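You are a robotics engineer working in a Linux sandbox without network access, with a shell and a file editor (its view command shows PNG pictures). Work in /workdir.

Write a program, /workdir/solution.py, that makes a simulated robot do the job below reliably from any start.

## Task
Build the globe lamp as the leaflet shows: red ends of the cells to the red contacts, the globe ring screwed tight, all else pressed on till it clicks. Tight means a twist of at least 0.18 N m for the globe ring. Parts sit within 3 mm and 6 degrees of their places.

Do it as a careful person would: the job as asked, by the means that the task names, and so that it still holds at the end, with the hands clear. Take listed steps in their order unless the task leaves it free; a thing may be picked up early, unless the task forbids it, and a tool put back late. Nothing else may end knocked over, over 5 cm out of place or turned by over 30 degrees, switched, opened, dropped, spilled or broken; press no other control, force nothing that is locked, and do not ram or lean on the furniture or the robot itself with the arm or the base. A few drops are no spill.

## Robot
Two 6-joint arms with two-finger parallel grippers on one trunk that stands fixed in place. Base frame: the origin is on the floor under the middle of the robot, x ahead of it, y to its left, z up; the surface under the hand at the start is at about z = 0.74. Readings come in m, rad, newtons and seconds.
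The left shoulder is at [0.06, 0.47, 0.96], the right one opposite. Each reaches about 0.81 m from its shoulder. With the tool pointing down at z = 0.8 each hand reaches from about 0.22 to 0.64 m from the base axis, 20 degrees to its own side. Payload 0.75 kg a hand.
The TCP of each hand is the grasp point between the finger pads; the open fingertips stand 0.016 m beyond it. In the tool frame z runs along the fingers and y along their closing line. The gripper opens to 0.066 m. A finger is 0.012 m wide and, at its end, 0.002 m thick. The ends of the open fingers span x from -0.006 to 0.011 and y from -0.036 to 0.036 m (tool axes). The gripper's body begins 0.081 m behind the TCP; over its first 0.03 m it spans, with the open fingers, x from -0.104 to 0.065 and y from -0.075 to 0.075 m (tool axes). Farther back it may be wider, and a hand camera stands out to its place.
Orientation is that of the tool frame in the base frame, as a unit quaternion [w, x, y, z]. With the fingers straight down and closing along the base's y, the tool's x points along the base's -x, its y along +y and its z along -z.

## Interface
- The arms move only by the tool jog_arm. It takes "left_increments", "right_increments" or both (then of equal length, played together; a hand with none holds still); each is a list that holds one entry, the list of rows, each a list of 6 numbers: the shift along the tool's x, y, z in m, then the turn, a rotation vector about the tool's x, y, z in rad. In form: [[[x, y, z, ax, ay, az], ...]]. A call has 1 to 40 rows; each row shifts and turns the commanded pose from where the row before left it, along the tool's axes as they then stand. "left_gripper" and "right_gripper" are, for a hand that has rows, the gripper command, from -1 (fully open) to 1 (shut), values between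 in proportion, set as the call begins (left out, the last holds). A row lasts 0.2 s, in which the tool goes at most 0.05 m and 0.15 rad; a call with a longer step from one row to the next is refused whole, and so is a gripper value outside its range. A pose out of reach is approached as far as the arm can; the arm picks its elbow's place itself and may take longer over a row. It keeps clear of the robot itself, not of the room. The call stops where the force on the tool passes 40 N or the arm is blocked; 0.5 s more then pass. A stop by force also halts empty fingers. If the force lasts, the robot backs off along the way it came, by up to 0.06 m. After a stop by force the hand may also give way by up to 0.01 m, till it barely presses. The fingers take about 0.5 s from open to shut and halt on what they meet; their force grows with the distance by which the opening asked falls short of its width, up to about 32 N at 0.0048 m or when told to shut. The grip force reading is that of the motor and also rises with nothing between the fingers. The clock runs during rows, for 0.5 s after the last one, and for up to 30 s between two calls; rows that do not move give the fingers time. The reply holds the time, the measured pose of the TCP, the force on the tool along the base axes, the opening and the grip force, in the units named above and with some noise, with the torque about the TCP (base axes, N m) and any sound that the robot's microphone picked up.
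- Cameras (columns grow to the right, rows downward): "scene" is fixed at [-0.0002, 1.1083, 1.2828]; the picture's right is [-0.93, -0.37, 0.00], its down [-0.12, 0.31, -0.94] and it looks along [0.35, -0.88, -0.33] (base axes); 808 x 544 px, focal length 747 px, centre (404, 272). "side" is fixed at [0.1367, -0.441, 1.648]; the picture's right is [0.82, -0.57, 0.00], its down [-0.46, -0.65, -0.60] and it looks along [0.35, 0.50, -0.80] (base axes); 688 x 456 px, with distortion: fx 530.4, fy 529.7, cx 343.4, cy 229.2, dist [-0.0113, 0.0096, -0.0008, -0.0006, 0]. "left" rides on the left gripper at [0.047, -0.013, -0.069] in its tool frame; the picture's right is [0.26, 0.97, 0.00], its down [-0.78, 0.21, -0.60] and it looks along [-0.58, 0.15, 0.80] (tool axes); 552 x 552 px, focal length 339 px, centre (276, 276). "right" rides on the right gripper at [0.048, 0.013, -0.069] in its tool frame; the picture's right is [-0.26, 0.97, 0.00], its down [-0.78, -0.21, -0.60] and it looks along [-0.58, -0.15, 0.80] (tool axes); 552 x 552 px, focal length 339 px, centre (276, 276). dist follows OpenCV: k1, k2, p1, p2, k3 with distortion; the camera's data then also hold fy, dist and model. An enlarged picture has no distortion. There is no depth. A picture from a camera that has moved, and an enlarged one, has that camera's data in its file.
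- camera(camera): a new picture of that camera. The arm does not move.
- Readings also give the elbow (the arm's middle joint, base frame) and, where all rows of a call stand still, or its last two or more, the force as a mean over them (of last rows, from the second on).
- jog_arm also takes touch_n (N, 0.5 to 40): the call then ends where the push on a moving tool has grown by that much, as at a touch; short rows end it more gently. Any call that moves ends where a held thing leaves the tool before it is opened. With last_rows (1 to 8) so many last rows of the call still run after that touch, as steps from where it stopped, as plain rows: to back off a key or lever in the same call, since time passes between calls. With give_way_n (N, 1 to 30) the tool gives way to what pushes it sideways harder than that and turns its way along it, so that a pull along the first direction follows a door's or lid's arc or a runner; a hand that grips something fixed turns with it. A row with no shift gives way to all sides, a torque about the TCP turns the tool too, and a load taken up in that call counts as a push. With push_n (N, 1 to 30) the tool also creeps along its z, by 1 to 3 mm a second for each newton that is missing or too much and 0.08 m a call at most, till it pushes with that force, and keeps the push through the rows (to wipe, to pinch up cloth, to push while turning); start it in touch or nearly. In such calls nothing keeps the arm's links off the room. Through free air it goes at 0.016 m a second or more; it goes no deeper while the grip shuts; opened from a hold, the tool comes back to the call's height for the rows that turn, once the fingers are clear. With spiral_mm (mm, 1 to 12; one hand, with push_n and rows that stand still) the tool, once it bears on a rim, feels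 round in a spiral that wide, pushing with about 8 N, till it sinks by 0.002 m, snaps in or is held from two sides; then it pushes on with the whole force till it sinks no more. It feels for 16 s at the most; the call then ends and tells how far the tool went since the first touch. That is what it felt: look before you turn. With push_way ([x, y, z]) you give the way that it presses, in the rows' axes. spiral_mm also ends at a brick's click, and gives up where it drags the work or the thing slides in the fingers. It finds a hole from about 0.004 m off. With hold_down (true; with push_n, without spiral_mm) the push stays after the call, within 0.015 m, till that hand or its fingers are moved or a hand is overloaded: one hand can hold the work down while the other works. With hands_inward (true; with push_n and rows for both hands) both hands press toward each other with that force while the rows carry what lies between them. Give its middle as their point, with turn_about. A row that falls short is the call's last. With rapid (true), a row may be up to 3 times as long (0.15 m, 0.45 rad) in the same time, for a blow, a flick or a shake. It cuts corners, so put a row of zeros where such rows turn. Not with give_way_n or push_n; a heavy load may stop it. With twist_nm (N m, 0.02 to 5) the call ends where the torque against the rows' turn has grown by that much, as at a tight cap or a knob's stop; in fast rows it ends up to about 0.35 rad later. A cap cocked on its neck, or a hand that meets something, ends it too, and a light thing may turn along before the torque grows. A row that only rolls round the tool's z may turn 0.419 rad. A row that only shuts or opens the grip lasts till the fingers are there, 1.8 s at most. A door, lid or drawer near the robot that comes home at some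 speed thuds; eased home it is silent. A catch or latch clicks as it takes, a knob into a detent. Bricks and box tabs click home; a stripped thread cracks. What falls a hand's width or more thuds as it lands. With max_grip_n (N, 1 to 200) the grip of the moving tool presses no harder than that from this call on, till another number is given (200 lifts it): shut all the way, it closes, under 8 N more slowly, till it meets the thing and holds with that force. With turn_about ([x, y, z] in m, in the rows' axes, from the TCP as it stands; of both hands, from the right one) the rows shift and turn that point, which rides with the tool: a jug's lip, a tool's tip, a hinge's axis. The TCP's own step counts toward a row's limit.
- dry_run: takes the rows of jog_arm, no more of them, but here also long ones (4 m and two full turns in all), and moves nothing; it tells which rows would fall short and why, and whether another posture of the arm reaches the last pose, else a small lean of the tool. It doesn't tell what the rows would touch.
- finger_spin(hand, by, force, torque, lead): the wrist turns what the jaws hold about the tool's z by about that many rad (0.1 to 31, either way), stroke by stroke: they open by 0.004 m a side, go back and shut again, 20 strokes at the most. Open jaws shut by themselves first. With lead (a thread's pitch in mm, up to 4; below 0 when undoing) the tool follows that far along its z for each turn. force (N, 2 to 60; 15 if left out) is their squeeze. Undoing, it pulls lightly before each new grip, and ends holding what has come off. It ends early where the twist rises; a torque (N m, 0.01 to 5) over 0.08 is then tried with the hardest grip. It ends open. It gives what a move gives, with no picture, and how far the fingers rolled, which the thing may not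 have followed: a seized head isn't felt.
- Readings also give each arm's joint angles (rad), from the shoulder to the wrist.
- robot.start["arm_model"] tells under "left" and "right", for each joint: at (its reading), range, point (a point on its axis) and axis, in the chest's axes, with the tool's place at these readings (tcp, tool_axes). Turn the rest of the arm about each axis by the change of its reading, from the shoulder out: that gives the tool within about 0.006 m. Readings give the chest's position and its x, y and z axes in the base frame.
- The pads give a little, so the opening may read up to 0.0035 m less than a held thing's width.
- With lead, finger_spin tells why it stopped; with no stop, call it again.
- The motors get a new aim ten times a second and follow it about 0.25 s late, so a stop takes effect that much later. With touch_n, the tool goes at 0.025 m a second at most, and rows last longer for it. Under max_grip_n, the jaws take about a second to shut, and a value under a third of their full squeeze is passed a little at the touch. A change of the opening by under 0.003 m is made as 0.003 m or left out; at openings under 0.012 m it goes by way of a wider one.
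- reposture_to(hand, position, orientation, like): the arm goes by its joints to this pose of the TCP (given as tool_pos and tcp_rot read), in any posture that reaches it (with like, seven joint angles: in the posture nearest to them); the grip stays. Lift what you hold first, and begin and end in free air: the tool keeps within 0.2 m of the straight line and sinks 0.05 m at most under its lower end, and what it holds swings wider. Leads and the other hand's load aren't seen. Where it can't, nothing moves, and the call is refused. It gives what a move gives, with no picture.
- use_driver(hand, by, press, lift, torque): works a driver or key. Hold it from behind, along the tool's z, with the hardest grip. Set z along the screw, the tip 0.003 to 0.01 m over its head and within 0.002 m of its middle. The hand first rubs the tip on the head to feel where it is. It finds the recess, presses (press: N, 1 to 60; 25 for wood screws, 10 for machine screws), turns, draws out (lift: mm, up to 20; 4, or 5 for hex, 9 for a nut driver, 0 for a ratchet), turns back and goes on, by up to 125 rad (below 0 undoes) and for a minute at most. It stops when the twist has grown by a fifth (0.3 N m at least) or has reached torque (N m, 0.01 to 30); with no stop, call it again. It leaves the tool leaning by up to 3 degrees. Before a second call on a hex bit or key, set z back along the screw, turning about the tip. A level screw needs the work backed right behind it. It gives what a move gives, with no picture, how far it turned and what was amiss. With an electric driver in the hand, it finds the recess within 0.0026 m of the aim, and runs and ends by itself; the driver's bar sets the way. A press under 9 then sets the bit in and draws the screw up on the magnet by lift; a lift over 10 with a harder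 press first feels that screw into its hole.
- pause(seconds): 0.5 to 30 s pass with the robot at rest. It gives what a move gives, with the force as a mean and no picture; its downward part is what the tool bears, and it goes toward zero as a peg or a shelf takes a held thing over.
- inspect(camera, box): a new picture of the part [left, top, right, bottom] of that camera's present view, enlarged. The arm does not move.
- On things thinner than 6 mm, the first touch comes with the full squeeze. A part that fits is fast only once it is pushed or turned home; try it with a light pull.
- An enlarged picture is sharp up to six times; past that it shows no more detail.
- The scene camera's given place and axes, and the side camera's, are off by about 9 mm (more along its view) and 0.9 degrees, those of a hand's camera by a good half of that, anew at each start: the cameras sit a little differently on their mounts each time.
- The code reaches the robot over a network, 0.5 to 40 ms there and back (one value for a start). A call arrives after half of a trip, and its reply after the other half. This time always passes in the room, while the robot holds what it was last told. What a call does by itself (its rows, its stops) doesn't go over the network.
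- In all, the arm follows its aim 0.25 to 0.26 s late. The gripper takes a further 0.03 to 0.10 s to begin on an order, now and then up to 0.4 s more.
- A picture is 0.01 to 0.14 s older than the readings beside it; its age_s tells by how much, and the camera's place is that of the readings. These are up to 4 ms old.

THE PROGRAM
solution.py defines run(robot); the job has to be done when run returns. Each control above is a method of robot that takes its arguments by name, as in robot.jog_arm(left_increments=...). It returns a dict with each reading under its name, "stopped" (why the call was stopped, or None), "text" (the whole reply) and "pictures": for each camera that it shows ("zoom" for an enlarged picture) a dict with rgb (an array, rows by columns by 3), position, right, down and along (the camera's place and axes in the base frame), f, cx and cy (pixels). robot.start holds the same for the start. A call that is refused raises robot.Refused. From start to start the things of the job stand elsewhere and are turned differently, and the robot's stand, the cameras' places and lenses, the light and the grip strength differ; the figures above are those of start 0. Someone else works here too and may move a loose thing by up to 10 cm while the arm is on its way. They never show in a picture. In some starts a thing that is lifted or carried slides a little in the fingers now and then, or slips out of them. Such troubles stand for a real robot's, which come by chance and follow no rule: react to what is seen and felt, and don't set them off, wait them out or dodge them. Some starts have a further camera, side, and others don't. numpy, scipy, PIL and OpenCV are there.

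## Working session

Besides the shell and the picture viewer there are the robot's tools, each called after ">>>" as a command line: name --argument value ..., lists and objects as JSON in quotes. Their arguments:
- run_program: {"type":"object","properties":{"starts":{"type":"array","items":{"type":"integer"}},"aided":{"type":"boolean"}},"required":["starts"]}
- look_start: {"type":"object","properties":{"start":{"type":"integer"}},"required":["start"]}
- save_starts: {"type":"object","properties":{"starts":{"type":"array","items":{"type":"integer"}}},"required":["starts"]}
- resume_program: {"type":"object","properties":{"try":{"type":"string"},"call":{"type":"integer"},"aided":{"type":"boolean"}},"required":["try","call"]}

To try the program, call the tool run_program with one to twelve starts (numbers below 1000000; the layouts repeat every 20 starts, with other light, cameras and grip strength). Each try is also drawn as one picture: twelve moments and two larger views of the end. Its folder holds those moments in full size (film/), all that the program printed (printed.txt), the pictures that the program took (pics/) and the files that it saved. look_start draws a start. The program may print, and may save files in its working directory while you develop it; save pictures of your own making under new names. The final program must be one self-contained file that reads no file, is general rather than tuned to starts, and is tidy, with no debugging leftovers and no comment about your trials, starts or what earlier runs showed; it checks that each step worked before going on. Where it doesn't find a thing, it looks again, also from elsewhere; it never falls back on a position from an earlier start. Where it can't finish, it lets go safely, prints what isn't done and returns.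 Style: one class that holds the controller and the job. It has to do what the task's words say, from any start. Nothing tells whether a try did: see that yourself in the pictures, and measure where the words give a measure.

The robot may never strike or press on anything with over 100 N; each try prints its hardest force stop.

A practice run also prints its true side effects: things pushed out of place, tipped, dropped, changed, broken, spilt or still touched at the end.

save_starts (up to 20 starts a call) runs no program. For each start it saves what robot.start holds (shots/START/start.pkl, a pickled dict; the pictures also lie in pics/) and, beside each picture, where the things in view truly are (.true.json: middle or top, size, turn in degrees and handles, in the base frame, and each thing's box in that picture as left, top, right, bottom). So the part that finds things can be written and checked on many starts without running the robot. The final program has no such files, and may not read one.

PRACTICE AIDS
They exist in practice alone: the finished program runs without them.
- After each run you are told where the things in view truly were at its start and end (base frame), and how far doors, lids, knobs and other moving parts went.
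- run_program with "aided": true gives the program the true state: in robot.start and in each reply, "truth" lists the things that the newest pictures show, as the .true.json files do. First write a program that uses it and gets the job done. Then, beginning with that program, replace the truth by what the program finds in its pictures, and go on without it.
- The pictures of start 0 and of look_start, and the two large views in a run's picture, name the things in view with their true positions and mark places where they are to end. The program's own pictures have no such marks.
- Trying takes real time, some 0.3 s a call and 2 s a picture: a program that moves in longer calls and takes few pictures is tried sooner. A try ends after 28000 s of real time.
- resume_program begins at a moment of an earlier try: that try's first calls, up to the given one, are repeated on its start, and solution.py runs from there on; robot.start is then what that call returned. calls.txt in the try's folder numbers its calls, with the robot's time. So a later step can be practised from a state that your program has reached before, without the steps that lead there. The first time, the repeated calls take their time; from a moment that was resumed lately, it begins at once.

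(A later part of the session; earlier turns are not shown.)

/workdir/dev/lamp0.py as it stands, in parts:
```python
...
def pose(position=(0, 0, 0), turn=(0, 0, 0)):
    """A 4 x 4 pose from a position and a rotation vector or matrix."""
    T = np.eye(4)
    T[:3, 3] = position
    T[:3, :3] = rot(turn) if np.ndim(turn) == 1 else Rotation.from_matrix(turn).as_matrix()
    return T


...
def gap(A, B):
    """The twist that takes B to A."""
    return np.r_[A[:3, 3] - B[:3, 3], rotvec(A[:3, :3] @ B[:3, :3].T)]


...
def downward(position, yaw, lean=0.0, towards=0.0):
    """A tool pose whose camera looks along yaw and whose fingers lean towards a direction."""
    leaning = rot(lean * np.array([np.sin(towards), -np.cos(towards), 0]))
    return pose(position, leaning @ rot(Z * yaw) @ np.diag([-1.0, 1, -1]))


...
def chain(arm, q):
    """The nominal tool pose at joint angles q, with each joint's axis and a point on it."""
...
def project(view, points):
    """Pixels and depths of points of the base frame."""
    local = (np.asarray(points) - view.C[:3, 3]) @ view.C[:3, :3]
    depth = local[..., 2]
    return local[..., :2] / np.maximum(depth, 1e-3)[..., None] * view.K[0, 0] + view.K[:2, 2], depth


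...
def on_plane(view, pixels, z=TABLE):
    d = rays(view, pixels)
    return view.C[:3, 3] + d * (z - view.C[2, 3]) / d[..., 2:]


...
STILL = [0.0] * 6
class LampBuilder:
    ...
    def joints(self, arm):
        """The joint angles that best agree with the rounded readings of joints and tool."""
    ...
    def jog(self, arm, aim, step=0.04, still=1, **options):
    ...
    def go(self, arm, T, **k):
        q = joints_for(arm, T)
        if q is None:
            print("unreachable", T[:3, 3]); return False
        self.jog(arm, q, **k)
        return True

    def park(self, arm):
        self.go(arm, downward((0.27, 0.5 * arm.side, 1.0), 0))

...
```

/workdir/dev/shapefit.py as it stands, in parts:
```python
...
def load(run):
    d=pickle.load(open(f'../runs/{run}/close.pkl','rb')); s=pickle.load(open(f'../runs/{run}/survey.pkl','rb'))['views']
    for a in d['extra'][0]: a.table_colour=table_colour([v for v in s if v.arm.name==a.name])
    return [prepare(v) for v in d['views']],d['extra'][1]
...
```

```bash
cd /workdir && cat dev/f_base.py dev/f_rest.py dev/shapefit.py dev/vis.py dev/util.py dev/mont.py solution.py
```

```text
from shapefit import *
views,truth=load('006_start3'); vs=views[1:20:2]
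def make(Lx,W,Hh,rad,nx,ro,ri,top,so,si,sh,cx,cy,sl,sw,sz,pd,pt,pw,ph,qx,qy,ql,qt,qh):
    s=[block((0,0,Hh/2),(Lx,W,Hh),YELLOW,rad),
       moved(lathe([(ri,Hh,YELLOW),(ro,Hh,YELLOW),(ro,top,YELLOW),(ri,top,YELLOW)]),pose((nx,0,0))),
       moved(lathe([(si,Hh,BLACK),(so,Hh,BLACK),(so,sh,BLACK),(si,sh,BLACK)],24),pose((nx,0,0)))]
    for y in (-cy,cy):
        s+=[block((cx,y,(Hh+sz)/2),(sl,sw,sz-Hh),BLACK)]
        s+=[block((cx+k*pd,y,(Hh+ph)/2),(pt,pw,ph-Hh),c) for k,c in ((1,RED),(-1,BLACK))]
        s+=[block((cx+k*qx,y+j*qy,(Hh+qh)/2),(ql,qt,qh-Hh),BLACK) for k in (1,-1) for j in (1,-1)]
    return shape(*s)
P=dict(Lx=180,W=84,Hh=24,rad=4,nx=-50,ro=24,ri=22,top=42,so=12,si=4.7,sh=29,cx=38.5,cy=17,sl=60,sw=9,sz=26,pd=34.8,pt=2,pw=15,ph=41,qx=24,qy=10.5,ql=6,qt=1.5,qh=37)
T=flat(0.36,0.245,np.radians(22))@pose((0.001,-0.0045,0))
T,q=fit(views[0:20:2],make(**P),T,free_to([5,5,1],[0.3,0.3,3]));print(q,T[:3,3])
P,T=shapefit(make,P,[],vs+views[0:20:2],T,free_to([5,5,1],[0.3,0.3,3]))
show([vs[i] for i in (0,3,5,6,7,8)],make(**P),T,'a.jpg',3,552)
from shapefit import *
D={r:load(r) for r in ('005_start7','006_start3')}
def get(r,name,k=0):
    vs,truth=D[r]; t=[t for t in truth if t['name']==name][k]
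    return [v for v in vs if v.name==(name if name!='lamp cell' else 'cell rest')],t
ims=[]
def go(r,name,make,P,fixed,T=None,spread=free_to([6,6,0.3],[0.1,0.1,5]),k=0,others=()):
    vs,t=get(r,name,k); print(name,t['centre'],t['yaw'])
    T=flat(*t['centre'][:2],np.radians(t['yaw']))@(np.eye(4) if T is None else T)
    T,q=fit(vs[::2],make(**P),T,spread,others);print('  q',q)
    P,T=shapefit(make,P,fixed,vs,T,spread,others=others,sd=1.5)
    ims.extend(overlay(L,v,[(make(**P),T)]) for v in (vs[1],vs[-1]))
    return make(**P),T
def cover(l,w,h,hl,hw,top): return shape(block((0,0,h/2),(l,w,h),BLACK,0.8),block((0,0,(h+top)/2-2),(hl,hw,top-h+4),BLACK,2.5))
go('006_start3','cell cover',cover,dict(l=81,w=67,h=27,hl=40,hw=13,top=39),[])
go('005_start7','cell cover',cover,dict(l=81,w=67,h=27,hl=40,hw=13,top=39),[])
def globe(r,ri,f,f0,f1,top,rb): return shape(lathe([(ri,0,WHITE),(rb,0,WHITE),(r,f0,WHITE),(f,f0,WHITE),(f,f1,WHITE),(r,f1,WHITE),(r,top-2,WHITE),(r-1,top,WHITE),(ri,top,WHITE)]))
P=dict(r=21,ri=19,f=24.5,f0=5,f1=8,top=80,rb=19.5)
go('005_start7','lamp globe',globe,P,[]);go('006_start3','lamp globe',globe,P,[])
def ring(r,ri,rs,top,lip): return shape(lathe([(rs,0,BLACK),(r,0,BLACK),(r,top-1,BLACK),(r-1,top,BLACK),(ri,top,BLACK),(ri,lip,BLACK),(rs,lip,BLACK)]))
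go('006_start3','globe ring',ring,dict(r=29,ri=22,rs=25,top=18,lip=15),[])
def loop(R,h,t,z0):
    a=np.linspace(0,np.pi,7); ball=np.array([(np.cos(b),np.sin(b)) for b in np.arange(6)*np.pi/3])*t
    rings=[np.c_[(R+ball[:,0])*np.cos(x),ball[:,1],z0+(h+ball[:,0])*np.sin(x)] for x in a]
    return [hull(np.vstack(p),STEEL) for p in zip(rings,rings[1:])]
def hat(r,h,rt,top,R,lh,t): return shape(lathe([(0,0,YELLOW),(r,0,YELLOW),(r,h,YELLOW),(rt,top,YELLOW),(0,top,YELLOW)]),*loop(R,lh,t,top-1))
P=dict(r=27,h=12,rt=8,top=18,R=9,lh=14,t=1.6)
go('005_start7','lamp hat',hat,P,[]);go('006_start3','lamp hat',hat,P,[])
def wood(r,ri,top): return shape(lathe([(ri,0,PALE_WOOD),(r,0,PALE_WOOD),(r,top,PALE_WOOD),(ri,top,BLACK),(ri-.01,top-.1,BLACK)]))
go('005_start7','wooden ring',wood,dict(r=22,ri=5,top=10),[])
def cell(r,a,b,c,n,e): return shape(moved(lathe([(0,a,BLUE),(r,a,BLUE),(r,b,RED),(r,c,RED),(n,c,STEEL),(n,e,STEEL),(0,e,STEEL)],24),pose(turn=Y*np.pi/2)))
P=dict(r=9,a=-32.5,b=19,c=31.5,n=3.5,e=32.5)
go('005_start7','lamp cell',cell,P,['a'],pose((0,0,0.017)),free_to([6,6,2],[2,2,5]),k=0)
def stick(pr,p0,R,d,r,top): return shape(lathe([(0,p0,STEEL),(pr-1,p0,STEEL),(pr,p0+3,STEEL),(pr,0,GREEN),(R,0,GREEN),(R,d,GREEN),(r,d,WHITE),(r,top-2,WHITE),(r-2,top,WHITE),(0,top,WHITE)],28))
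vs,t=get('005_start7','light stick')
best=max(((fit(vs[::2],stick(4,-7,16.5,3,8.5,45),flat(*t['centre'][:2],y)@pose((0,0,0.0127),Y*np.radians(101))@pose((0,0,-0.019)),free_to([6,6,1],10))[1],y) for y in np.arange(12)*np.pi/6));print(best,np.degrees(best[1]))
m,T=go('005_start7','light stick',stick,dict(pr=4,p0=-7,R=16.5,d=3,r=8.5,top=45),[],pose((0,0,0.0127),Z*(best[1]-np.radians(t['yaw'])))@pose(turn=Y*np.radians(101))@pose((0,0,-0.019)),free_to([6,6,1],10));print(T[:3,2],np.degrees(np.arccos(T[2,2])))
mont(ims,'a.jpg',5,380)
import lamp0 as L
from lamp0 import *
import pickle,inspect
from mont import *; from vis import *
np.set_printoptions(precision=2,suppress=True,linewidth=200)
def load(run):
    d=pickle.load(open(f'../runs/{run}/close.pkl','rb')); s=pickle.load(open(f'../runs/{run}/survey.pkl','rb'))['views']
    for a in d['extra'][0]: a.table_colour=table_colour([v for v in s if v.arm.name==a.name])
    return [prepare(v) for v in d['views']],d['extra'][1]
def shapefit(make,P,fixed,views,T,spread,blurs=(2,1.2,0.7,0.4,0.3,0.2,0.2),others=(),sd=2):
    names=[k for k in P if k not in fixed]; P=dict(P); P0=dict(P); T0=T; n=len(names)
    dC=np.zeros((len(views),3))
    for blur in blurs:
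        m=make(**P); dm=[(make(**{**P,k:P[k]+0.01}).points-m.points)/0.01 for k in names]
        H=np.zeros((6+n+2*len(views),)*2);g=np.zeros(len(H));H[:6,:6]=inv(spread@spread.T);g[:6]=H[:6,:6]@gap(T0,T)
        H[6:6+n,6:6+n]=np.eye(n)/sd**2;g[6:6+n]=[(P0[k]-P[k])/sd**2 for k in names];fr=[]
        for i,v in enumerate(views):
            c=outline(v,m,T,others,500)
            o=6+n+2*i;H[o,o]=H[o+1,o+1]=1/0.0003**2;g[o:o+2]=-dC[i,:2]/0.0003**2
            if len(c[0])<10: continue
            a,b=m.points[m.ends[:,0]],m.points[m.ends[:,1]];ab=b-a
            t=np.clip(((c[0][:,None]-a)*ab).sum(2)/((ab**2).sum(1)+1e-16),0,1);e=np.linalg.norm(a+t[...,None]*ab-c[0][:,None],axis=2).argmin(1);t=t[np.arange(len(e)),e][:,None]
            px=max(0.9,blur*MM*v.K[0,0]/project(v,T[:3,3])[1])
            way,w,J=edge_terms(v,T,c,px);fr.append((w>0.5).mean())
            Js=np.array([((D[m.ends[e,0]]*(1-t)+D[m.ends[e,1]]*t)@T[:3,:3].T*J[:,:3]).sum(1) for D in dm]).reshape(n,len(way)).T
            Jf=np.zeros((len(way),len(H)));Jf[:,:6]=J;Jf[:,6:6+n]=Js;Jf[:,o:o+2]=-J[:,:3]@v.C[:3,:2]
            w=w/px**2;H+=(Jf.T*w)@Jf;g+=(Jf.T*w)@way
        x=np.linalg.solve(H,g);T=nudged(T,x[:6])
        for k,y in zip(names,x[6:]):P[k]+=y
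        for i,v in enumerate(views):
            y=x[6+n+2*i:8+n+2*i];dC[i,:2]+=y;v.C=nudged(v.C,np.r_[v.C[:3,:2]@y,0,0,0])
    s=np.sqrt(np.diag(inv(H)))[6:6+n]
    print({k:'%.2f±%.2f'%(P[k],e) for k,e in zip(names,s)},np.array(fr));print('pose',T[:3,3]*1000,np.degrees(rotvec(T)),'cam shifts',np.abs(dC).max()*1000)
    return P,T
def show(views,m,T,path,n=3,size=500,cropit=False):
    ims=[overlay(L,v,[(m,T)]) for v in views]
    mont(ims,path,n,size)
import cv2,numpy as np
def overlay(L,view,scene,scale=1,gamma=0.75,col=(0,255,0),wire=False):
    im=np.clip(255*(view.rgb/255.)**gamma,0,255).astype(np.uint8)
    if scale!=1: im=cv2.resize(im,None,fx=scale,fy=scale,interpolation=cv2.INTER_CUBIC)
    for k,(m,T) in enumerate(scene):
        p,n,s=L.outline(view,m,T,scene[:k]+scene[k+1:],500)
        for x in (L.project(view,L.apply(T,p))[0]+0.5)*scale-0.5:
            cv2.circle(im,tuple(np.round(x*16).astype(int)),10,col,-1,cv2.LINE_AA,4)
    return im
def crop(L,view,im,mesh,T,scale=1,pad=15):
    px=(L.project(view,L.apply(T,mesh.points))[0])*scale
    a=np.maximum(px.min(0)-pad,0).astype(int);b=np.maximum((px.max(0)+pad).astype(int),a+5)
    o=im[a[1]:b[1],a[0]:b[0]]
    return o if o.size else im
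import pickle, numpy as np
def dump(views,path,extra=None):
    pickle.dump(dict(views=views,extra=extra),open(path,'wb'))
import cv2,numpy as np
def mont(ims,path,n=4,size=440,labels=None):
    out=[]
    for k,im in enumerate(ims):
        s=size/max(im.shape[:2]); im=cv2.resize(im,None,fx=s,fy=s,interpolation=cv2.INTER_AREA if s<1 else cv2.INTER_CUBIC)
        o=np.zeros((size,size,3),np.uint8); o[:im.shape[0],:im.shape[1]]=im[:size,:size,::-1]
        cv2.putText(o,str(labels[k] if labels else k),(4,18),0,0.55,(0,255,0),2); out.append(o)
    while len(out)%n: out.append(out[0]*0)
    cv2.imwrite(path,np.vstack([np.hstack(out[i:i+n]) for i in range(0,len(out),n)]),[1,90])
import sys,time; sys.path.insert(0,'/workdir/dev')
from lamp0 import *
from util import *
np.set_printoptions(precision=1,suppress=True,linewidth=200)
def run(robot):
    b=LampBuilder(robot); truth=robot.start['truth']
    views=b.survey()
    dump(views,'survey.pkl',(b.arms,truth))
    t=time.time(); print('miss',calibrate(b.arms,views),time.time()-t)
    for a in b.arms: print(a.errors*1000)
    out=[]
    for th in truth:
        if th['name'] not in('lamp base','globe ring','lamp globe','cell cover','lamp hat'): continue
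        c0=np.array(th['centre']); arm=b.arms[0] if c0[1]>-0.02 else b.arms[1]
        ax=np.array([np.cos(np.radians(th['yaw'])),np.sin(np.radians(th['yaw'])),0])
        for c in ([c0-0.05*ax,c0+0.035*ax] if th['name']=='lamp base' else [c0]):
          az=np.arctan2(*(c-arm.shoulder)[1::-1])
          for yaw,lean,d in ((0,0,0.2),(1.2,0.4,0.19),(-1.2,0.4,0.19),(0.5,0.75,0.19),(-0.5,0.75,0.19))[0 if th['name'] in('lamp base','globe ring') else 3:]:
            T=downward((0,0,0),az+yaw,lean,az+yaw); C=T@camera_mount(arm)
            T[:3,3]=c-C[:3,3]-C[:3,:3]@unit(np.array([0,-0.4,1]))*d
            T[2,3]=max(T[2,3],0.85)
            if b.go(arm,T):
                v=b.look(arm); v.name=th['name']; out.append(v)
                px,dep=project(v,c); r=339*0.06/dep
                box=[int(np.clip(x,0,552)) for x in (px[0]-r,px[1]-r,px[0]+r,px[1]+r)]
                v=b.look(arm,box); v.name=th['name']; out.append(v)
        b.go(arm,raised(b.tool(arm),0.06))
        b.park(arm)
    dump(out,'close.pkl',(b.arms,truth))
    b.go(b.arms[1],downward((0.36,-0.2,0.95),np.pi/2))
    robot.camera(camera='scene')
    b.go(b.arms[1],downward((0.36,-0.2,0.95),0))
    robot.camera(camera='scene')
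```

View /workdir/start0/pics/000_side.png

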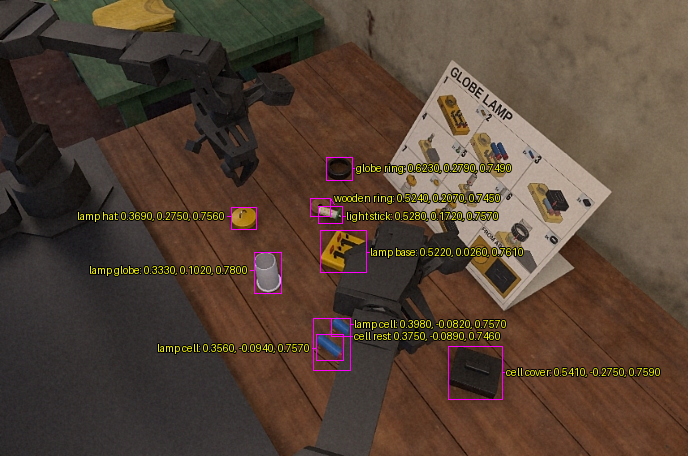

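View /workdir/start0/pics/000_scene.png

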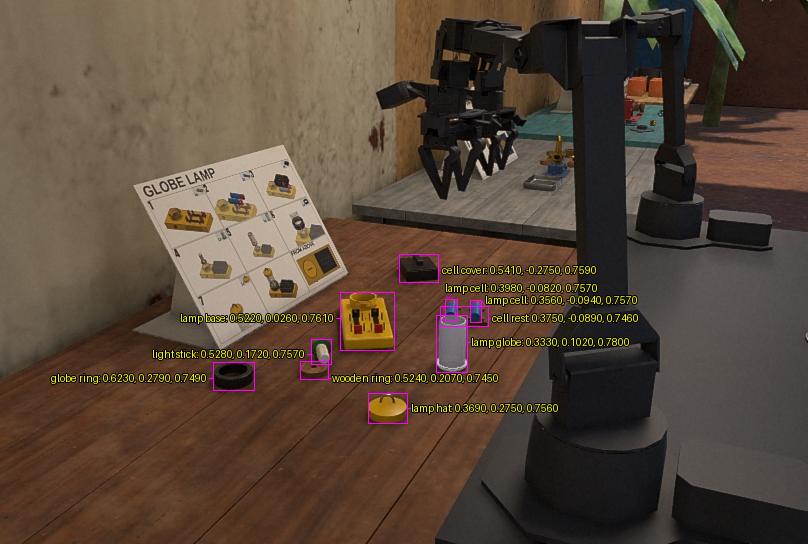

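```bash
cd /workdir && ls runs/006_start3 runs/006_start3/pics | tail -30; python3 -c "
import pickle
d=pickle.load(open('shots/0/start.pkl','rb'))
print(d.keys()); print(d['arm_model']['left']); print(d['text'])
"; cat shots/0/pics/*side*.true.json | head -c 3000
```

```text
130_zoom.json
130_zoom.png
133_left.json
133_left.png
134_zoom.json
134_zoom.png
136_left.json
136_left.png
137_zoom.json
137_zoom.png
140_left.json
140_left.png
141_zoom.json
141_zoom.png
143_left.json
143_left.png
144_zoom.json
144_zoom.png
149_right.json
149_right.png
150_zoom.json
150_zoom.png
152_right.json
152_right.png
153_zoom.json
153_zoom.png
158_scene.json
158_scene.png
160_scene.json
160_scene.png
dict_keys(['stopped', 'text', 'clock', 'left_tool_pos', 'left_tcp_rot', 'left_ft_force', 'left_ft_torque', 'left_opening', 'left_gripper_force', 'left_joint angles', 'left_elbow', 'right_tool_pos', 'right_tcp_rot', 'right_ft_force', 'right_ft_torque', 'right_opening', 'right_gripper_force', 'right_joint angles', 'right_elbow', 'chest position', 'chest axes', 'pictures', 'arm_model'])
{'at': [0.89064, 0.2159, 0.0, 1.33361, -0.00035, 1.6071, 0.88942], 'range': [[-3.05433, 3.05433], [-1.81514, 1.22173], [0.0, 0.0], [0.03491, 3.10669], [-3.05433, 3.05433], [-1.8326, 2.19911], [-3.05433, 3.05433]], 'point': [[0.06, 0.47, -0.048], [0.06, 0.47, 0.0], [0.06, 0.47, 0.0], [0.137, 0.3748, 0.2803], [0.2627, 0.2193, 0.2846], [0.3256, 0.1416, 0.2867], [0.3246, 0.1428, 0.182]], 'axis': [[0.0, 0.0, -1.0], [0.7775, 0.6289, 0.0], [0.0, 0.0, 0.0], [0.7775, 0.6289, 0.0], [-0.6287, 0.7773, -0.0214], [0.7775, 0.6289, 0.0004], [0.0091, -0.0118, 0.9999]], 'slides': [False, False, False, False, False, False, False], 'tcp': [0.3239, 0.144, 0.087], 'tool_axes': [[-1.0, 0.0005, 0.0083], [0.0006, 0.9999, 0.0118], [-0.0083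, 0.0118, -0.9999]]}
clock: 0.0
left_tool_pos: [0.3239, 0.1438, 1.0471]
left_tcp_rot: [-0.005, 0.0, 1.0, 0.006]
left_ft_force: [0.9, 0.4, 0.4]
left_ft_torque: [0.05, -0.01, 0.04]
left_opening: 0.0659
left_gripper_force: 0.0
left_joint angles: [0.89, 0.216, 0.0, 1.333, 0.0, 1.607, 0.89]
left_elbow: [0.137, 0.375, 1.24]
right_tool_pos: [0.3667, -0.2004, 1.0051]
right_tcp_rot: [-0.005, 0.0, 1.0, -0.005]
right_ft_force: [-0.5, 0.1, 0.4]
right_ft_torque: [0.0, -0.01, -0.02]
right_opening: 0.0659
right_gripper_force: 0.0
right_joint angles: [0.721, 0.185, 0.0, 1.517, 0.0, 1.454, 0.719]
right_elbow: [0.1449, -0.3949, 1.244]
chest position: [-0.0002, 0.0001, 0.96]
chest axes: [[1.0, 0.0, 0.0], [0.0, 1.0, 0.0], [0.0, 0.0, 1.0]]
{"time_s": 0.0, "things": [{"name": "lamp base", "centre": [0.522, 0.026, 0.761], "size": [0.18, 0.084, 0.042], "yaw": 120.0, "tilt": 0, "foot_top_z": [0.74, 0.782], "box": [320, 230, 366, 272]}, {"name": "lamp globe", "centre": [0.333, 0.102, 0.78], "size": [0.049, 0.049, 0.08], "yaw": 28.0, "tilt": 0, "foot_top_z": [0.74, 0.82], "box": [254, 252, 281, 293]}, {"name": "lamp cell", "centre": [0.356, -0.094, 0.757], "size": [0.065, 0.018, 0.018], "yaw": -74.0, "tilt": 11, "foot_top_z": [0.746, 0.768], "box": [316, 334, 343, 360]}, {"name": "lamp cell", "centre": [0.398, -0.082, 0.757], "size": [0.065, 0.018, 0.018], "yaw": -74.0, "tilt": 11, "foot_top_z": [0.746, 0.768], "box": [331, 318, 350, 336]}, {"name": "cell cover", "centre": [0.541, -0.275, 0.759], "size": [0.081, 0.067, 0.039], "yaw": -54.0, "tilt": 0, "foot_top_z": [0.74, 0.779], "box": [448, 346, 502, 399]}, {"name": "light stick", "centre": [0.528, 0.172, 0.757], "size": [0.033, 0.033, 0.052], "yaw": -134.0, "tilt": 87, "foot_top_z": [0.736, 0.779], "box": [318, 206, 342, 223]}, {"name": "globe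 ring", "centre": [0.623, 0.279, 0.749], "size": [0.059, 0.059, 0.018], "yaw": 17.0, "tilt": 0, "foot_top_z": [0.74, 0.758], "box": [326, 157, 352, 180]}, {"name": "lamp hat", "centre": [0.369, 0.275, 0.756], "size": [0.054, 0.054, 0.033], "yaw": -161.0, "tilt": 0, "foot_top_z": [0.74, 0.773], "box": [231, 207, 256, 229]}, {"name": "cell rest", "centre": [0.375, -0.089, 0.746], "size": [0.06, 0.084, 0.013], "yaw": -74.0, "tilt": 0, "foot_top_z": [0.74, 0.753], "box": [313, 318, 350, 370]}, {"name": "wooden ring", "centre": [0.524, 0.207, 0.745], "size": [0.044, 0.044, 0.01], "yaw": -80.0, "tilt": 0, "foot_top_z": [0.74, 0.75], "box": [310, 198, 330, 216]}]}
```

```bash
cd /workdir/dev && python3 -c "
import cv2,numpy as np
a=cv2.imread('../runs/006_start3/pics/158_scene.png');b=cv2.imread('../runs/006_start3/pics/160_scene.png')
o=np.vstack([a,b]); o=(255*(o/255.)**0.6).astype(np.uint8)
cv2.imwrite('a.jpg',o)
"; cat ../runs/006_start3/pics/158_scene.json; ls ../runs/002_start11/pics | head -40
```

```text
{"position": [0.2594, -0.7442, 1.1218], "right": [0.9893, -0.1457, 0.0], "down": [-0.0457, -0.3103, -0.9495], "along": [0.1383, 0.9394, -0.3137], "f": 664.7, "cx": 404.0, "cy": 272.0, "age_s": 0.044}000_left.json
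000_left.png
000_right.json
000_right.png
000_scene.json
000_scene.png
000_side.json
000_side.png
001_zoom.json
001_zoom.png
002_zoom.json
002_zoom.png
003_zoom.json
003_zoom.png
004_zoom.json
004_zoom.png
005_zoom.json
005_zoom.png
006_zoom.json
006_zoom.png
007_zoom.json
007_zoom.png
008_zoom.json
008_zoom.png
009_zoom.json
009_zoom.png
010_zoom.json
010_zoom.png
011_zoom.json
011_zoom.png
012_zoom.json
012_zoom.png
013_zoom.json
013_zoom.png
```

View /workdir/dev/a.jpg

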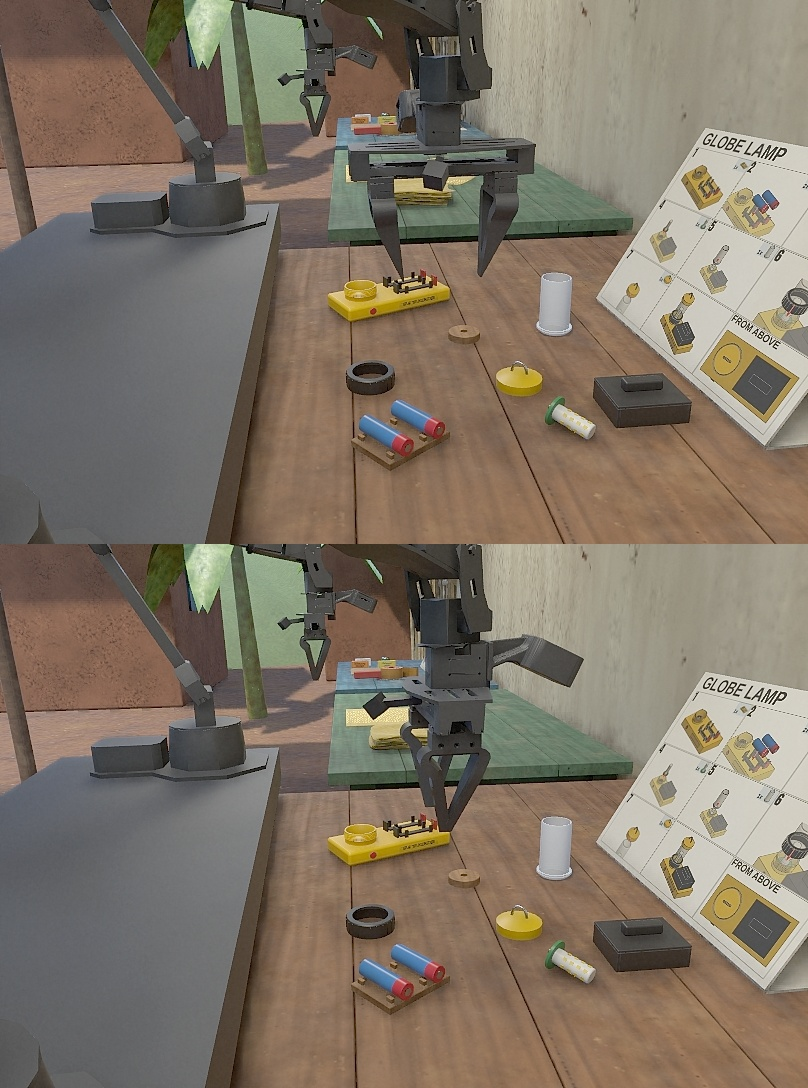

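```bash
cd /workdir/dev && cat > t2.py <<'E'
from lamp0 import *
import pickle,json
np.set_printoptions(precision=1,suppress=True,linewidth=200)
d=pickle.load(open('../runs/005_start7/fric.pkl','rb'))
prev=None
for a,aim,q,still in d[:140]:
    if prev is not None and prev[0]==a: print(a,still,'dcmd',(aim-prev[1])*1000,'dq',(q-prev[2])*1000,'lag',(aim-q)*1000)
    prev=(a,aim,q)
print(len(d))
j=json.load(open('../runs/006_start3/pics/158_scene.json'))
v=SimpleNamespace(C=pose(j['position'],np.transpose([j[k] for k in('right','down','along')])),K=np.array([[j['f'],0,404],[0,j['f'],272],[0,0,1]]))
np.set_printoptions(precision=3)
print(on_plane(v,[(280,205),(208,543)],0.833),on_plane(v,[(283,240),(232,543)],0.74), project(v,[(0.06,0.47,0.833)]))
E
python3 t2.py
```

```text
left 1 dcmd [ 2.8  9.1 -9.7 -8.2 -0.4 -1.9] dq [ 4.6  4.5 -0.5 -6.7 -5.4  6.9] lag [ -1.3  16.1 -11.4  -0.8   3.1  -2. ]
left 0 dcmd [-7.  -4.4 -9.7 -1.7  0.1 -3.3] dq [-3.9  2.  -6.1 -0.   1.  -3.6] lag [ -4.5   9.8 -15.   -2.5   2.2  -1.7]
left 1 dcmd [ 3.8 21.1  0.8 23.9 -5.3  5.2] dq [-0.4 14.6 -0.1 25.8 -2.2 -0.3] lag [ -0.2  16.3 -14.1  -4.5  -0.9   3.8]
left 0 dcmd [  2.   -8.4  -2.5 -11.7   2.6  -0.8] dq [ 0.4 -0.5 -5.  -9.  -0.2  1.8] lag [  1.4   8.3 -11.6  -7.3   1.9   1.2]
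left 1 dcmd [-3.4 -7.6  2.7  1.7  4.8  0.3] dq [ 1.2 -0.1 -0.3 -3.2 -0.1  0. ] lag [-3.2  0.9 -8.6 -2.3  6.8  1.5]
left 0 dcmd [ -3.5  -5.5  16.9  20.2 -13.3  20.8] dq [-3.7  0.5  5.2 16.3 -5.  16.3] lag [-3.  -5.2  3.1  1.6 -1.5  5.9]
left 1 dcmd [  5.    6.   -2.1 -12.2  14.1   1.5] dq [ 1.5  0.6 -0.4 -6.   8.2  4.6] lag [ 0.5  0.2  1.3 -4.6  4.4  2.8]
left 0 dcmd [  4.1   8.1  -0.6 -12.7   1.5  -6.9] dq [ 2.9 -0.1  0.5 -8.6  0.8 -5.3] lag [ 1.7  8.3  0.2 -8.6  5.2  1.2]
left 1 dcmd [ -9.6   2.1   4.8  10.1 -13.3 -18. ] dq [ -1.6  -0.5  -0.1  -1.1  -7.2 -10.6] lag [-6.3 10.9  5.1  2.5 -0.9 -6.2]
left 0 dcmd [  0.9 -16.9   7.7  -7.4   7.8  -2.4] dq [ -2.    0.1   9.8   0.   -0.  -10. ] lag [-3.4 -6.   3.  -4.9  6.9  1.3]
left 1 dcmd [  5.4  10.8  -3.4 -14.7   3.4   4.2] dq [  3.1  -0.    0.6 -16.2   3.6   7.2] lag [-1.1  4.8 -0.9 -3.3  6.6 -1.7]
left 0 dcmd [  5.5 -17.6  26.2 -15.4  -6.2  12.4] dq [  5.   -0.   17.7 -16.2  -0.2  10.1] lag [ -0.6 -12.8   7.5  -2.5   0.6   0.7]
left 1 dcmd [ -2.6  19.2 -15.7   6.8   2.4 -13.1] dq [ -0.1   0.2   1.1   6.8  -3.5 -10.4] lag [-3.2  6.2 -9.2 -2.5  6.5 -2. ]
left 0 dcmd [-4.8  0.  -6.6 15.6 -0.4  8.8] dq [-5.2  0.1  0.  16.1  0.1  1.2] lag [ -2.7   6.1 -15.9  -3.    6.    5.6]
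left 1 dcmd [ -1.5  27.8 -15.9  -9.4   6.4  10.6] dq [ -1.7  20.2 -17.1  -6.8   5.5   7.3] lag [ -2.5  13.7 -14.7  -5.6   6.9   9. ]
left 0 dcmd [  1.2 -21.3 -11.4  -3.    3.3  -3.2] dq [  0.6   0.  -14.2  -6.9   6.5   2. ] lag [ -1.9  -7.6 -11.9  -1.7   3.7   3.8]
left 1 dcmd [ -0.1 -16.9   9.1  -1.1  -3.9  -4.1] dq [-0.6  0.4 -0.2  1.6 -3.1 -0.2] lag [ -1.4 -24.9  -2.6  -4.4   2.9  -0.1]
left 0 dcmd [-13.1   7.  -11.3   8.7   0.2  -3.2] dq [-10.3  -0.1   0.1   7.3   0.   -4.9] lag [ -4.2 -17.7 -14.   -3.1   3.    1.6]
left 1 dcmd [  7.3 -10.3  13.9   7.9   5.1   2.1] dq [ 1.7 -0.3  0.6  8.8  1.6 -0.2] lag [  1.3 -27.7  -0.7  -4.    6.5   3.9]
left 0 dcmd [  4.6   7.3  -1.3  -8.2  -1.7 -10.4] dq [ 5.5  0.4  2.  -7.3  0.1 -4.1] lag [  0.4 -20.8  -4.   -4.9   4.8  -2.4]
left 1 dcmd [ -7.7   2.7 -11.6 -11.8 -12.9   2.4] dq [ -4.6  -0.3  -0.6 -12.4  -8.5  -1.4] lag [ -2.6 -17.8 -15.   -4.3   0.3   1.4]
left 0 dcmd [ 4.8  7.3  3.2 14.6 11.5  4.3] dq [2.4 0.2 0.5 8.8 1.5 5.5] lag [ -0.2 -10.6 -12.3   1.5  10.4   0.1]
left 1 dcmd [-3.7  3.6  4.5  5.1  2.  -2. ] dq [ 0.1  0.3 -0.5  7.1  8.3 -2. ] lag [-4.  -7.3 -7.4 -0.6  4.1  0.2]
left 0 dcmd [  5.4 -15.7 -34.   -1.1 -10.2  12.7] dq [  3.3  -0.3 -14.   -0.1 -13.8  11.9] lag [ -1.9 -22.7 -27.4  -1.6   7.6   1. ]
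left 1 dcmd [  0.6  -1.2   7.7  -2.1   3.4 -17.5] dq [  0.   -0.3  -2.2   0.2   5.  -13.6] lag [ -1.3 -23.6 -17.5  -3.9   6.1  -2.8]
left 0 dcmd [  1.8  -2.3   2.2 -12.6   4.6  -3.4] dq [ 0.5 -0.2 -2.8 -9.3  6.  -1.4] lag [  0.  -25.7 -12.5  -7.2   4.6  -4.8]
left 1 dcmd [ -2.8  -5.4  42.6   6.1   1.3 -22.5] dq [ -1.8  -9.1  38.4   3.5  -3.4 -28. ] lag [ -0.9 -22.   -8.4  -4.6   9.3   0.7]
left 0 dcmd [ 5.4  9.4  0.5  4.7  4.2 11. ] dq [ 3.2 -0.2  0.8  0.4  2.8  7. ] lag [  1.3 -12.5  -8.6  -0.3  10.7   4.7]
left 1 dcmd [  0.8  -3.3 -18.    8.7 -11.2   2.9] dq [ 1.7  0.2 -6.6  8.6 -3.7  3. ] lag [  0.3 -16.1 -20.1  -0.3   3.2   4.6]
left 0 dcmd [ -2.2 -22.6  10.9  -4.   -2.7  11. ] dq [ -0.1 -12.7  -1.1   0.3  -1.4   9.1] lag [ -1.8 -26.   -8.1  -4.5   2.    6.5]
left 1 dcmd [-1.3 20.  -2.  -2.2 -5.7 -9. ] dq [ 0.2 -0.3 -0.4  0.2 -5.6 -4.7] lag [-3.3 -5.7 -9.7 -6.9  1.9  2.2]
left 0 dcmd [ 3.  -0.1 -5.8 11.4 -0.2 -1.1] dq [-0.  -0.1 -0.   6.6  0.4 -0.4] lag [ -0.3  -5.7 -15.4  -2.1   1.2   1.5]
left 1 dcmd [ -3.6  12.7 -13.4 -12.2 -13.2  13.8] dq [ -0.6  -0.3 -17.2 -12.7 -16.3  12.2] lag [ -3.4   7.2 -11.6  -1.7   4.2   3. ]
left 0 dcmd [ 2.6 -8.7  5.1 -5.9  9.   5.6] dq [ 0.3 -0.2 -0.   0.1  6.9  2.8] lag [-1.1 -1.3 -6.4 -7.6  6.4  5.8]
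left 1 dcmd [-0.1 18.2 -3.8  7.7  6.8 -1.5] dq [ 0.1  0.1 -0.3 -0.   1.7  0.4] lag [ -1.2  16.8 -10.    0.1  11.4   3.9]
left 0 dcmd [ -0.4 -20.3 -12.2  47.1   4.1 -34.6] dq [ -0.4   0.3  -3.7  45.9   5.3 -28. ] lag [ -1.2  -3.8 -18.5   1.3  10.1  -2.7]
left 1 dcmd [-1.8  5.3  4.7 -9.6  8.2  8.6] dq [ 0.1  0.2 -4.8 -6.8 11.   0. ] lag [-3.1  1.3 -9.1 -1.5  7.3  5.9]
left 0 dcmd [ -0.6 -10.9   1.4 -22.7   5.9  15.6] dq [ -0.8  -0.1   0.5 -16.2   7.6  17.5] lag [-3.  -9.6 -8.2 -8.   5.6  4. ]
left 1 dcmd [ -6.8 -22.9 -26.  -19.3 -39.5 -17.3] dq [ -5.   -9.3  -7.7 -23.9 -42.4 -11.6] lag [ -4.7 -23.2 -26.5  -3.5   8.5  -1.7]
left 0 dcmd [ 6.6  8.1 22.4 -0.  22.   7.9] dq [ 1.2 -0.8  5.5  0.3 14.4 -0.6] lag [  0.7 -14.4  -9.6  -3.8  16.1   6.8]
left 1 dcmd [-0.1 29.2  5.  -4.4  5.7  3.3] dq [ 1.4  0.2 -0.3 -7.6 17.  12.2] lag [-0.9 14.6 -4.3 -0.6  4.9 -2.1]
left 0 dcmd [  7.3 -23.3  19.8  17.5  -5.5   4.7] dq [ 6.  -0.3 13.6 15.2 -0.3  2. ] lag [ 0.4 -8.3  1.9  1.6 -0.4  0.6]
left 1 dcmd [-4.  25.1 -7.7 -5.  -0.4 -1.7] dq [-1.3  0.   1.5  0.3 -5.6  0.2] lag [-2.3 16.8 -7.3 -3.6  4.8 -1.3]
left 0 dcmd [-0.4  1.8 -3.9 -1.4 -1.9 -3.9] dq [-1.2  2.6  0.5 -0.5 -1.5 -1.8] lag [ -1.5  16.  -11.8  -4.5   4.3  -3.4]
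left 1 dcmd [ 16.3  16.5 -12.  -19.8  -6.1   2.3] dq [ 11.6  15.4  -7.2 -15.5  -3.   -4.3] lag [  3.2  17.1 -16.6  -8.8   1.3   3.3]
left 0 dcmd [ -6.7 -18.2  -2.4  16.7  10.2  -0.5] dq [ 0.7  0.1 -4.9  6.   2.   2.1] lag [ -4.2  -1.3 -14.    1.9   9.5   0.6]
left 1 dcmd [ -4.6  -9.1 -13.3   2.2  -1.2  -4.1] dq [ -6.8   0.5 -10.8   8.7   2.9  -7.1] lag [ -2.  -10.9 -16.6  -4.6   5.4   3.6]
left 0 dcmd [ -6.1  14.4  -7.9 -20.9  12.1  14.9] dq [ -4.7  -0.2 -15.7 -16.3  14.2  11.8] lag [-3.4  3.6 -8.8 -9.2  3.4  6.6]
left 1 dcmd [-2.1 -2.  14.2 10.8 -6.5  2.6] dq [-1.8 -0.   4.   7.1 -2.9  4.1] lag [-3.7  1.6  1.5 -5.6 -0.2  5.1]
right 1 dcmd [ -3.2 -10.6  -3.6  25.1  -2.5  -2.6] dq [ 0.4  1.4  0.4 19.8  7.  -0.2] lag [ 2.8 -0.2  4.4 -2.7 -5.7  3.8]
right 0 dcmd [  1.4 -10.4   4.8  13.7  -4.1  -0.5] dq [ 0.   0.4  0.2 15.2 -5.8 -1. ] lag [  4.2 -10.9   9.1  -4.2  -4.1   4.3]
right 1 dcmd [ -7.7  17.2   1.8  -1.2 -11.8   5.9] dq [ -1.3  -0.4  -0.1  -1.1 -11.9   3. ] lag [-2.2  6.7 11.  -4.3 -4.   7.2]
right 0 dcmd [ 3.2 -4.8 -2.2  5.4  6.5 -2.7] dq [ 0.2  0.1 -0.  -0.3  0.3  1.7] lag [0.9 1.8 8.8 1.4 2.1 2.8]
right 1 dcmd [  0.3 -14.6   0.3   4.1   5.3  -1.9] dq [-0.3 -0.1  1.1 11.9  5.6 -3.9] lag [  1.5 -12.8   8.   -6.4   1.8   4.8]
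right 0 dcmd [  1.4 -18.6  17.  -21.7 -11.    4.4] dq [ -0.1  -5.1  17.9 -18.6  -9.    0.1] lag [  3.  -26.3   7.   -9.5  -0.2   9.1]
right 1 dcmd [  2.4  13.7 -13.    4.    4.9  -1. ] dq [ 3.1 -0.   0.1 -0.7  0.2  3.9] lag [  2.3 -12.6  -6.1  -4.8   4.5   4.2]
right 0 dcmd [  2.   11.1 -17.   23.1   2.   -5.8] dq [  0.7  -0.1 -18.4  19.6   7.2  -3.7] lag [ 3.7 -1.3 -4.7 -1.4 -0.7  2.2]
right 1 dcmd [ 6.   0.4 -5.8  5.  13.2 16.7] dq [ 6.9 -0.1 -3.2  1.2  8.2 14.1] lag [ 2.8 -0.8 -7.3  2.4  4.4  4.8]
right 0 dcmd [ -8.6  18.1   9.9  -2.6  -6.1 -10.7] dq [ 0.1  5.5  0.2 -0.2 -0.1  0. ] lag [-5.9 11.8  2.4  0.  -1.6 -5.9]
right 1 dcmd [ -1.5 -11.4  -6.4   5.6   2.   -3. ] dq [-0.6  1.8 -0.4  3.7 -0.  -1.2] lag [-6.9 -1.4 -3.5  2.   0.4 -7.6]
right 0 dcmd [  3.2  27.3 -18.  -10.6  10.8  11.4] dq [-1.1 10.3 -9.5 -5.1  1.7 -2.1] lag [ -2.6  15.6 -12.   -3.5   9.4   5.9]
right 1 dcmd [-1.9 -2.6  1.1 -6.2 -9.  -3.2] dq [-0.6  3.6 -6.4 -4.8  3.8  3.1] lag [-3.9  9.5 -4.6 -4.8 -3.5 -0.4]
right 0 dcmd [ -3.6 -15.4   1.5   1.5  -6.1  -0.5] dq [-3.6  0.3 -2.4  0.3 -0.2 -1.2] lag [-3.9 -6.2 -0.7 -3.7 -9.4  0.3]
right 1 dcmd [  4.5 -15.2   4.2  -4.1   7.6  -1.1] dq [ 0.2 -0.   0.6 -0.3  3.4  0.1] lag [  0.4 -21.4   2.8  -7.5  -5.2  -0.9]
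right 0 dcmd [ 1.8 -8.3  8.8  8.9 -3.6  1.5] dq [ 1.3 -0.   0.1 -0.   0.   0.3] lag [  0.9 -29.6  11.6   1.5  -8.8   0.3]
right 1 dcmd [-6.2 22.  -7.   8.2 -5.8  4.3] dq [ -2.6  -0.3   0.1  10.  -11.6   0.6] lag [-2.8 -7.3  4.6 -0.3 -3.   4. ]
right 0 dcmd [ -2.6  -1.2   6.4  15.9  -2.  -48.8] dq [ -1.7   0.2   1.3  14.3  -0.8 -44.8] lag [-3.7 -8.8  9.7  1.3 -4.1  0. ]
right 1 dcmd [-1.1 -2.5 -0.3 -2.3  7.6 14.3] dq [-1.4 -0.3 -0.   3.5  3.1  9. ] lag [ -3.4 -11.    9.5  -4.5   0.4   5.3]
right 0 dcmd [-2.4  8.6 10.8 -7.8  9.8  7.4] dq [-1.  -0.1 12.  -8.6  7.4  7. ] lag [-4.8 -2.3  8.2 -3.7  2.8  5.7]
right 1 dcmd [ -4.7  -9.8  18.1 -17.   19.2  -6.9] dq [ -8.3   0.2  18.5 -16.   16.1  -0.2] lag [ -1.2 -12.3   7.8  -4.6   5.8  -1. ]
right 0 dcmd [  6.3   2.   -9.7  10.4 -19.1  17.4] dq [ 1.3  0.5 -0.4  7.7 -4.6  3.5] lag [  3.8 -10.8  -1.5  -1.9  -8.7  12.9]
right 1 dcmd [ 1.3 -7.9  0.7  6.1 -0.6 14.3] dq [ 2.3 -0.1  0.3  8.8 -2.6 18.9] lag [  2.8 -18.6  -1.1  -4.6  -6.7   8.3]
right 0 dcmd [  7.4  26.7 -14.7  -1.1   2.7  -3.7] dq [ 5.1 -0.5 -6.  -0.3 -3.9 -0.1] lag [ 5.1  8.6 -9.7 -5.4 -0.2  4.8]
right 1 dcmd [-1.3 -7.3  7.  -2.9 -6.8 -6.9] dq [ 1.4 -0.1 -1.4 -2.5 -3.5 -1.5] lag [ 2.4  1.4 -1.3 -5.8 -3.5 -0.6]
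right 0 dcmd [ -3.6   1.9  -2.5   3.6  -8.6 -10.8] dq [  0.2   0.   -0.2   2.3  -6.9 -10.6] lag [-1.5  3.2 -3.6 -4.4 -5.2 -0.9]
right 1 dcmd [-6.3 15.4 18.3  2.4 -8.6  3.2] dq [ -3.8   4.3   9.1   1.6 -11.6  -1.8] lag [-4.  14.3  5.7 -3.6 -2.2  4.1]
right 0 dcmd [  1.8 -17.8 -26.3  -8.7   3.6  13. ] dq [ -0.4   0.  -19.1  -8.2   3.1  12.7] lag [-1.8 -3.5 -1.5 -4.1 -1.8  4.3]
right 1 dcmd [  2.2   4.   -0.6  -1.6 -15.7   1.5] dq [-0.   0.4 -2.2 -0.5 -8.6  0. ] lag [ 0.4  0.1  0.2 -5.1 -8.8  5.8]
right 0 dcmd [  4.2  27.7  -6.3   2.    0.9 -19.5] dq [  0.5  16.8  -0.    0.   -6.6 -11.1] lag [ 4.2 11.1 -6.1 -3.2 -1.3 -2.7]
right 1 dcmd [ -2.5 -23.3  14.8  -0.2   5.2   6.8] dq [ 0.1  1.2 -0.2  1.3  3.1 -2.9] lag [  1.5 -13.5   8.9  -4.7   0.7   7. ]
right 0 dcmd [  0.7 -16.8   7.3 -11.5   5.9   7.2] dq [  0.3  -0.1   5.7 -11.7  -0.1   5.2] lag [  2.  -30.2  10.5  -4.5   6.7   9. ]
right 1 dcmd [ -8.1   3.2  19.4  11.3 -15.7 -10.6] dq [-0.5 -0.3 19.7  3.7 -2.3 -0.1] lag [ -5.6 -26.7  10.2   3.1  -6.8  -1.5]
right 0 dcmd [  6.1  -3.2 -11.7   2.6  14.3   0.3] dq [-0.5  0.8 -0.7  8.   6.3 -1.7] lag [  1.  -30.6  -0.8  -2.3   1.3   0.5]
right 1 dcmd [  0.   -3.2 -10.9  -1.9  11.4  -1.4] dq [ 0.3 -3.9 -8.6  0.  15.1 -0.3] lag [  0.7 -29.9  -3.   -4.3  -2.5  -0.6]
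right 0 dcmd [ 12.3  36.3 -33.4  -2.4   4.7  -6.4] dq [  7.8   0.5 -27.9  -0.    1.9  -7.2] lag [ 5.2  5.9 -8.5 -6.7  0.3  0.2]
right 1 dcmd [ -6.  -19.7  16.1  -2.4   7.5   9.3] dq [ 1.  -0.6  3.6 -4.9  1.7  7. ] lag [ -1.8 -13.2   4.   -4.2   6.    2.5]
right 0 dcmd [-2.1  2.4  8.8  3.8 -5.9 14.7] dq [-1.7  0.6  3.6  1.8  2.3  7.1] lag [ -2.2 -11.4   9.2  -2.2  -2.1  10.1]
right 1 dcmd [  3.9 -15.  -27.6   5.7 -15.7 -27.8] dq [ -0.6  -0.  -12.5   7.3 -11.3 -18.8] lag [  2.3 -26.4  -5.9  -3.9  -6.5   1.1]
right 0 dcmd [-3.2 -2.4 21.1 -0.5  8.2  1.7] dq [-0.3 -2.4  9.3 -0.4 -1.6 -0.4] lag [ -0.6 -26.4   5.8  -4.    3.3   3.3]
right 1 dcmd [-1.3 -2.7  9.6 -1.3  4.9  5.4] dq [ 0.1 -1.2  4.5 -1.9  3.7  9.4] lag [ -2.  -28.   10.9  -3.4   4.6  -0.8]
right 0 dcmd [  1.4   6.  -22.9   1.2  -4.8 -22.3] dq [  0.4   0.   -4.9  -0.1  -0.  -21.1] lag [ -1.  -22.   -7.1  -2.2  -0.1  -2. ]
right 1 dcmd [ 1.  -8.1  2.6 -4.2  1.7 24.2] dq [ 0.  -3.3 -1.7  0.  -0.  12. ] lag [  0.  -26.9  -2.8  -6.4   1.6  10.2]
right 0 dcmd [-2.1  2.1 17.6  2.9  5.5  2.6] dq [-0.4 -0.4  9.8 -1.8  3.1  8.9] lag [ -1.7 -24.3   5.   -1.6   3.9   3.9]
right 1 dcmd [  3.8  -3.9  20.  -16.5 -11.2  23.5] dq [ -0.2   0.1   8.8 -10.1  -0.4  20.9] lag [  2.3 -28.4  16.2  -8.   -6.9   6.5]
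right 0 dcmd [ -2.8  -4.1  -6.8   1.    9.  -12.4] dq [ 0.  -7.5  2.2  0.1 -0.4 -6.8] lag [ -0.6 -25.    7.2  -7.    2.5   0.9]
right 1 dcmd [-1.6  3.4 -5.4 -0.1 -5.1  2.6] dq [-1.6  0.4 -0.2  0.1  0.6 -3.9] lag [ -0.6 -21.9   2.1  -7.2  -3.2   7.4]
right 0 dcmd [ -6.8  12.7 -29.9  -3.5   1.5 -19.8] dq [ -4.3  -0.1 -22.7  -5.1   0.4  -7.2] lag [-3.1 -9.2 -5.2 -5.7 -2.1 -5.2]
right 1 dcmd [ 3.7 -6.1  2.  -2.9 -7.   7.2] dq [ 0.1 -0.6 -3.4  0.  -0.1  0. ] lag [  0.5 -14.7   0.2  -8.6  -9.1   2. ]
100
[[ 0.204  0.578  0.833]
 [ 0.189 -0.392  0.833]] [[ 0.203  0.653  0.74 ]
 [ 0.185 -0.281  0.74 ]] (array([[197.374, 220.383]]), array([1.204]))
```

```bash
cd /workdir && ls dev/cache && cat > solution.py <<'E'
import sys,time; sys.path.insert(0,'/workdir/dev')
from lamp0 import *
import pickle
np.set_printoptions(precision=1,suppress=True,linewidth=200)
def run(robot):
    b=LampBuilder(robot); a=b.arms[0]; b.park(b.arms[1])
    b.go(a,downward((0.40,0.08,0.88),-0.8))
    log=[]
    step=np.array([0.6,1,1,1,1,1.5])*1e-3
    for d in (1,-1):
        b.jog(a,a.aim+d*np.array([0,-30,-12,0,0,0])*-1e-3,still=1)
        for i in range(26):
            b.jog(a,a.aim+d*step,still=0); q=b.joints(a); log.append((a.aim,q))
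            print(d,(q-log[0][1])*1000,'lag',(a.aim-q)*1000)
    b.go(a,downward((0.47,0.05,0.80),-0.8))
    def st(t):
        print(t,b.reply['stopped'],'lag',(a.aim-b.joints(a))*1000,'dT',gap(chain(a,a.aim)[0],chain(a,b.joints(a))[0])*1000,'z',b.reply['left_tool_pos'],b.reply['left_ft_force']); print('   ',b.reply['text'][:260].replace('\n',' | '))
    st('hover')
    b.jog(a,a.aim,left_gripper=1,still=4); st('shut')
    b.go(a,downward((0.47,0.05,0.72),-0.8),step=0.004,touch_n=4,still=0); st('touch')
    b.reply=robot.pause(seconds=1); st('pause')
    p0=np.array(b.reply['left_tool_pos'])
    def rel(dz,**k):
        b.reply=robot.jog_arm(left_increments=[[[0,0,dz/4,0,0,0]]*4+[STILL]],**k); print('rel',dz,k,(np.array(b.reply['left_tool_pos'])-p0)*1000,b.reply['left_ft_force'],b.reply['stopped'])
    rel(-0.04); rel(0.03)
    b.reply=robot.jog_arm(left_increments=[[STILL]*12],push_n=15); st('push'); print(b.reply['text'])
    b.reply=robot.pause(seconds=1); st('pause')
    rel(-0.04); rel(0.03)
    b.reply=robot.jog_arm(left_increments=[[STILL]*12],push_n=15,hold_down=True); st('push hold')
    b.reply=robot.pause(seconds=1); st('pause')
    rel(-0.04); rel(0.02)
E
```

```text
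(no output)
```

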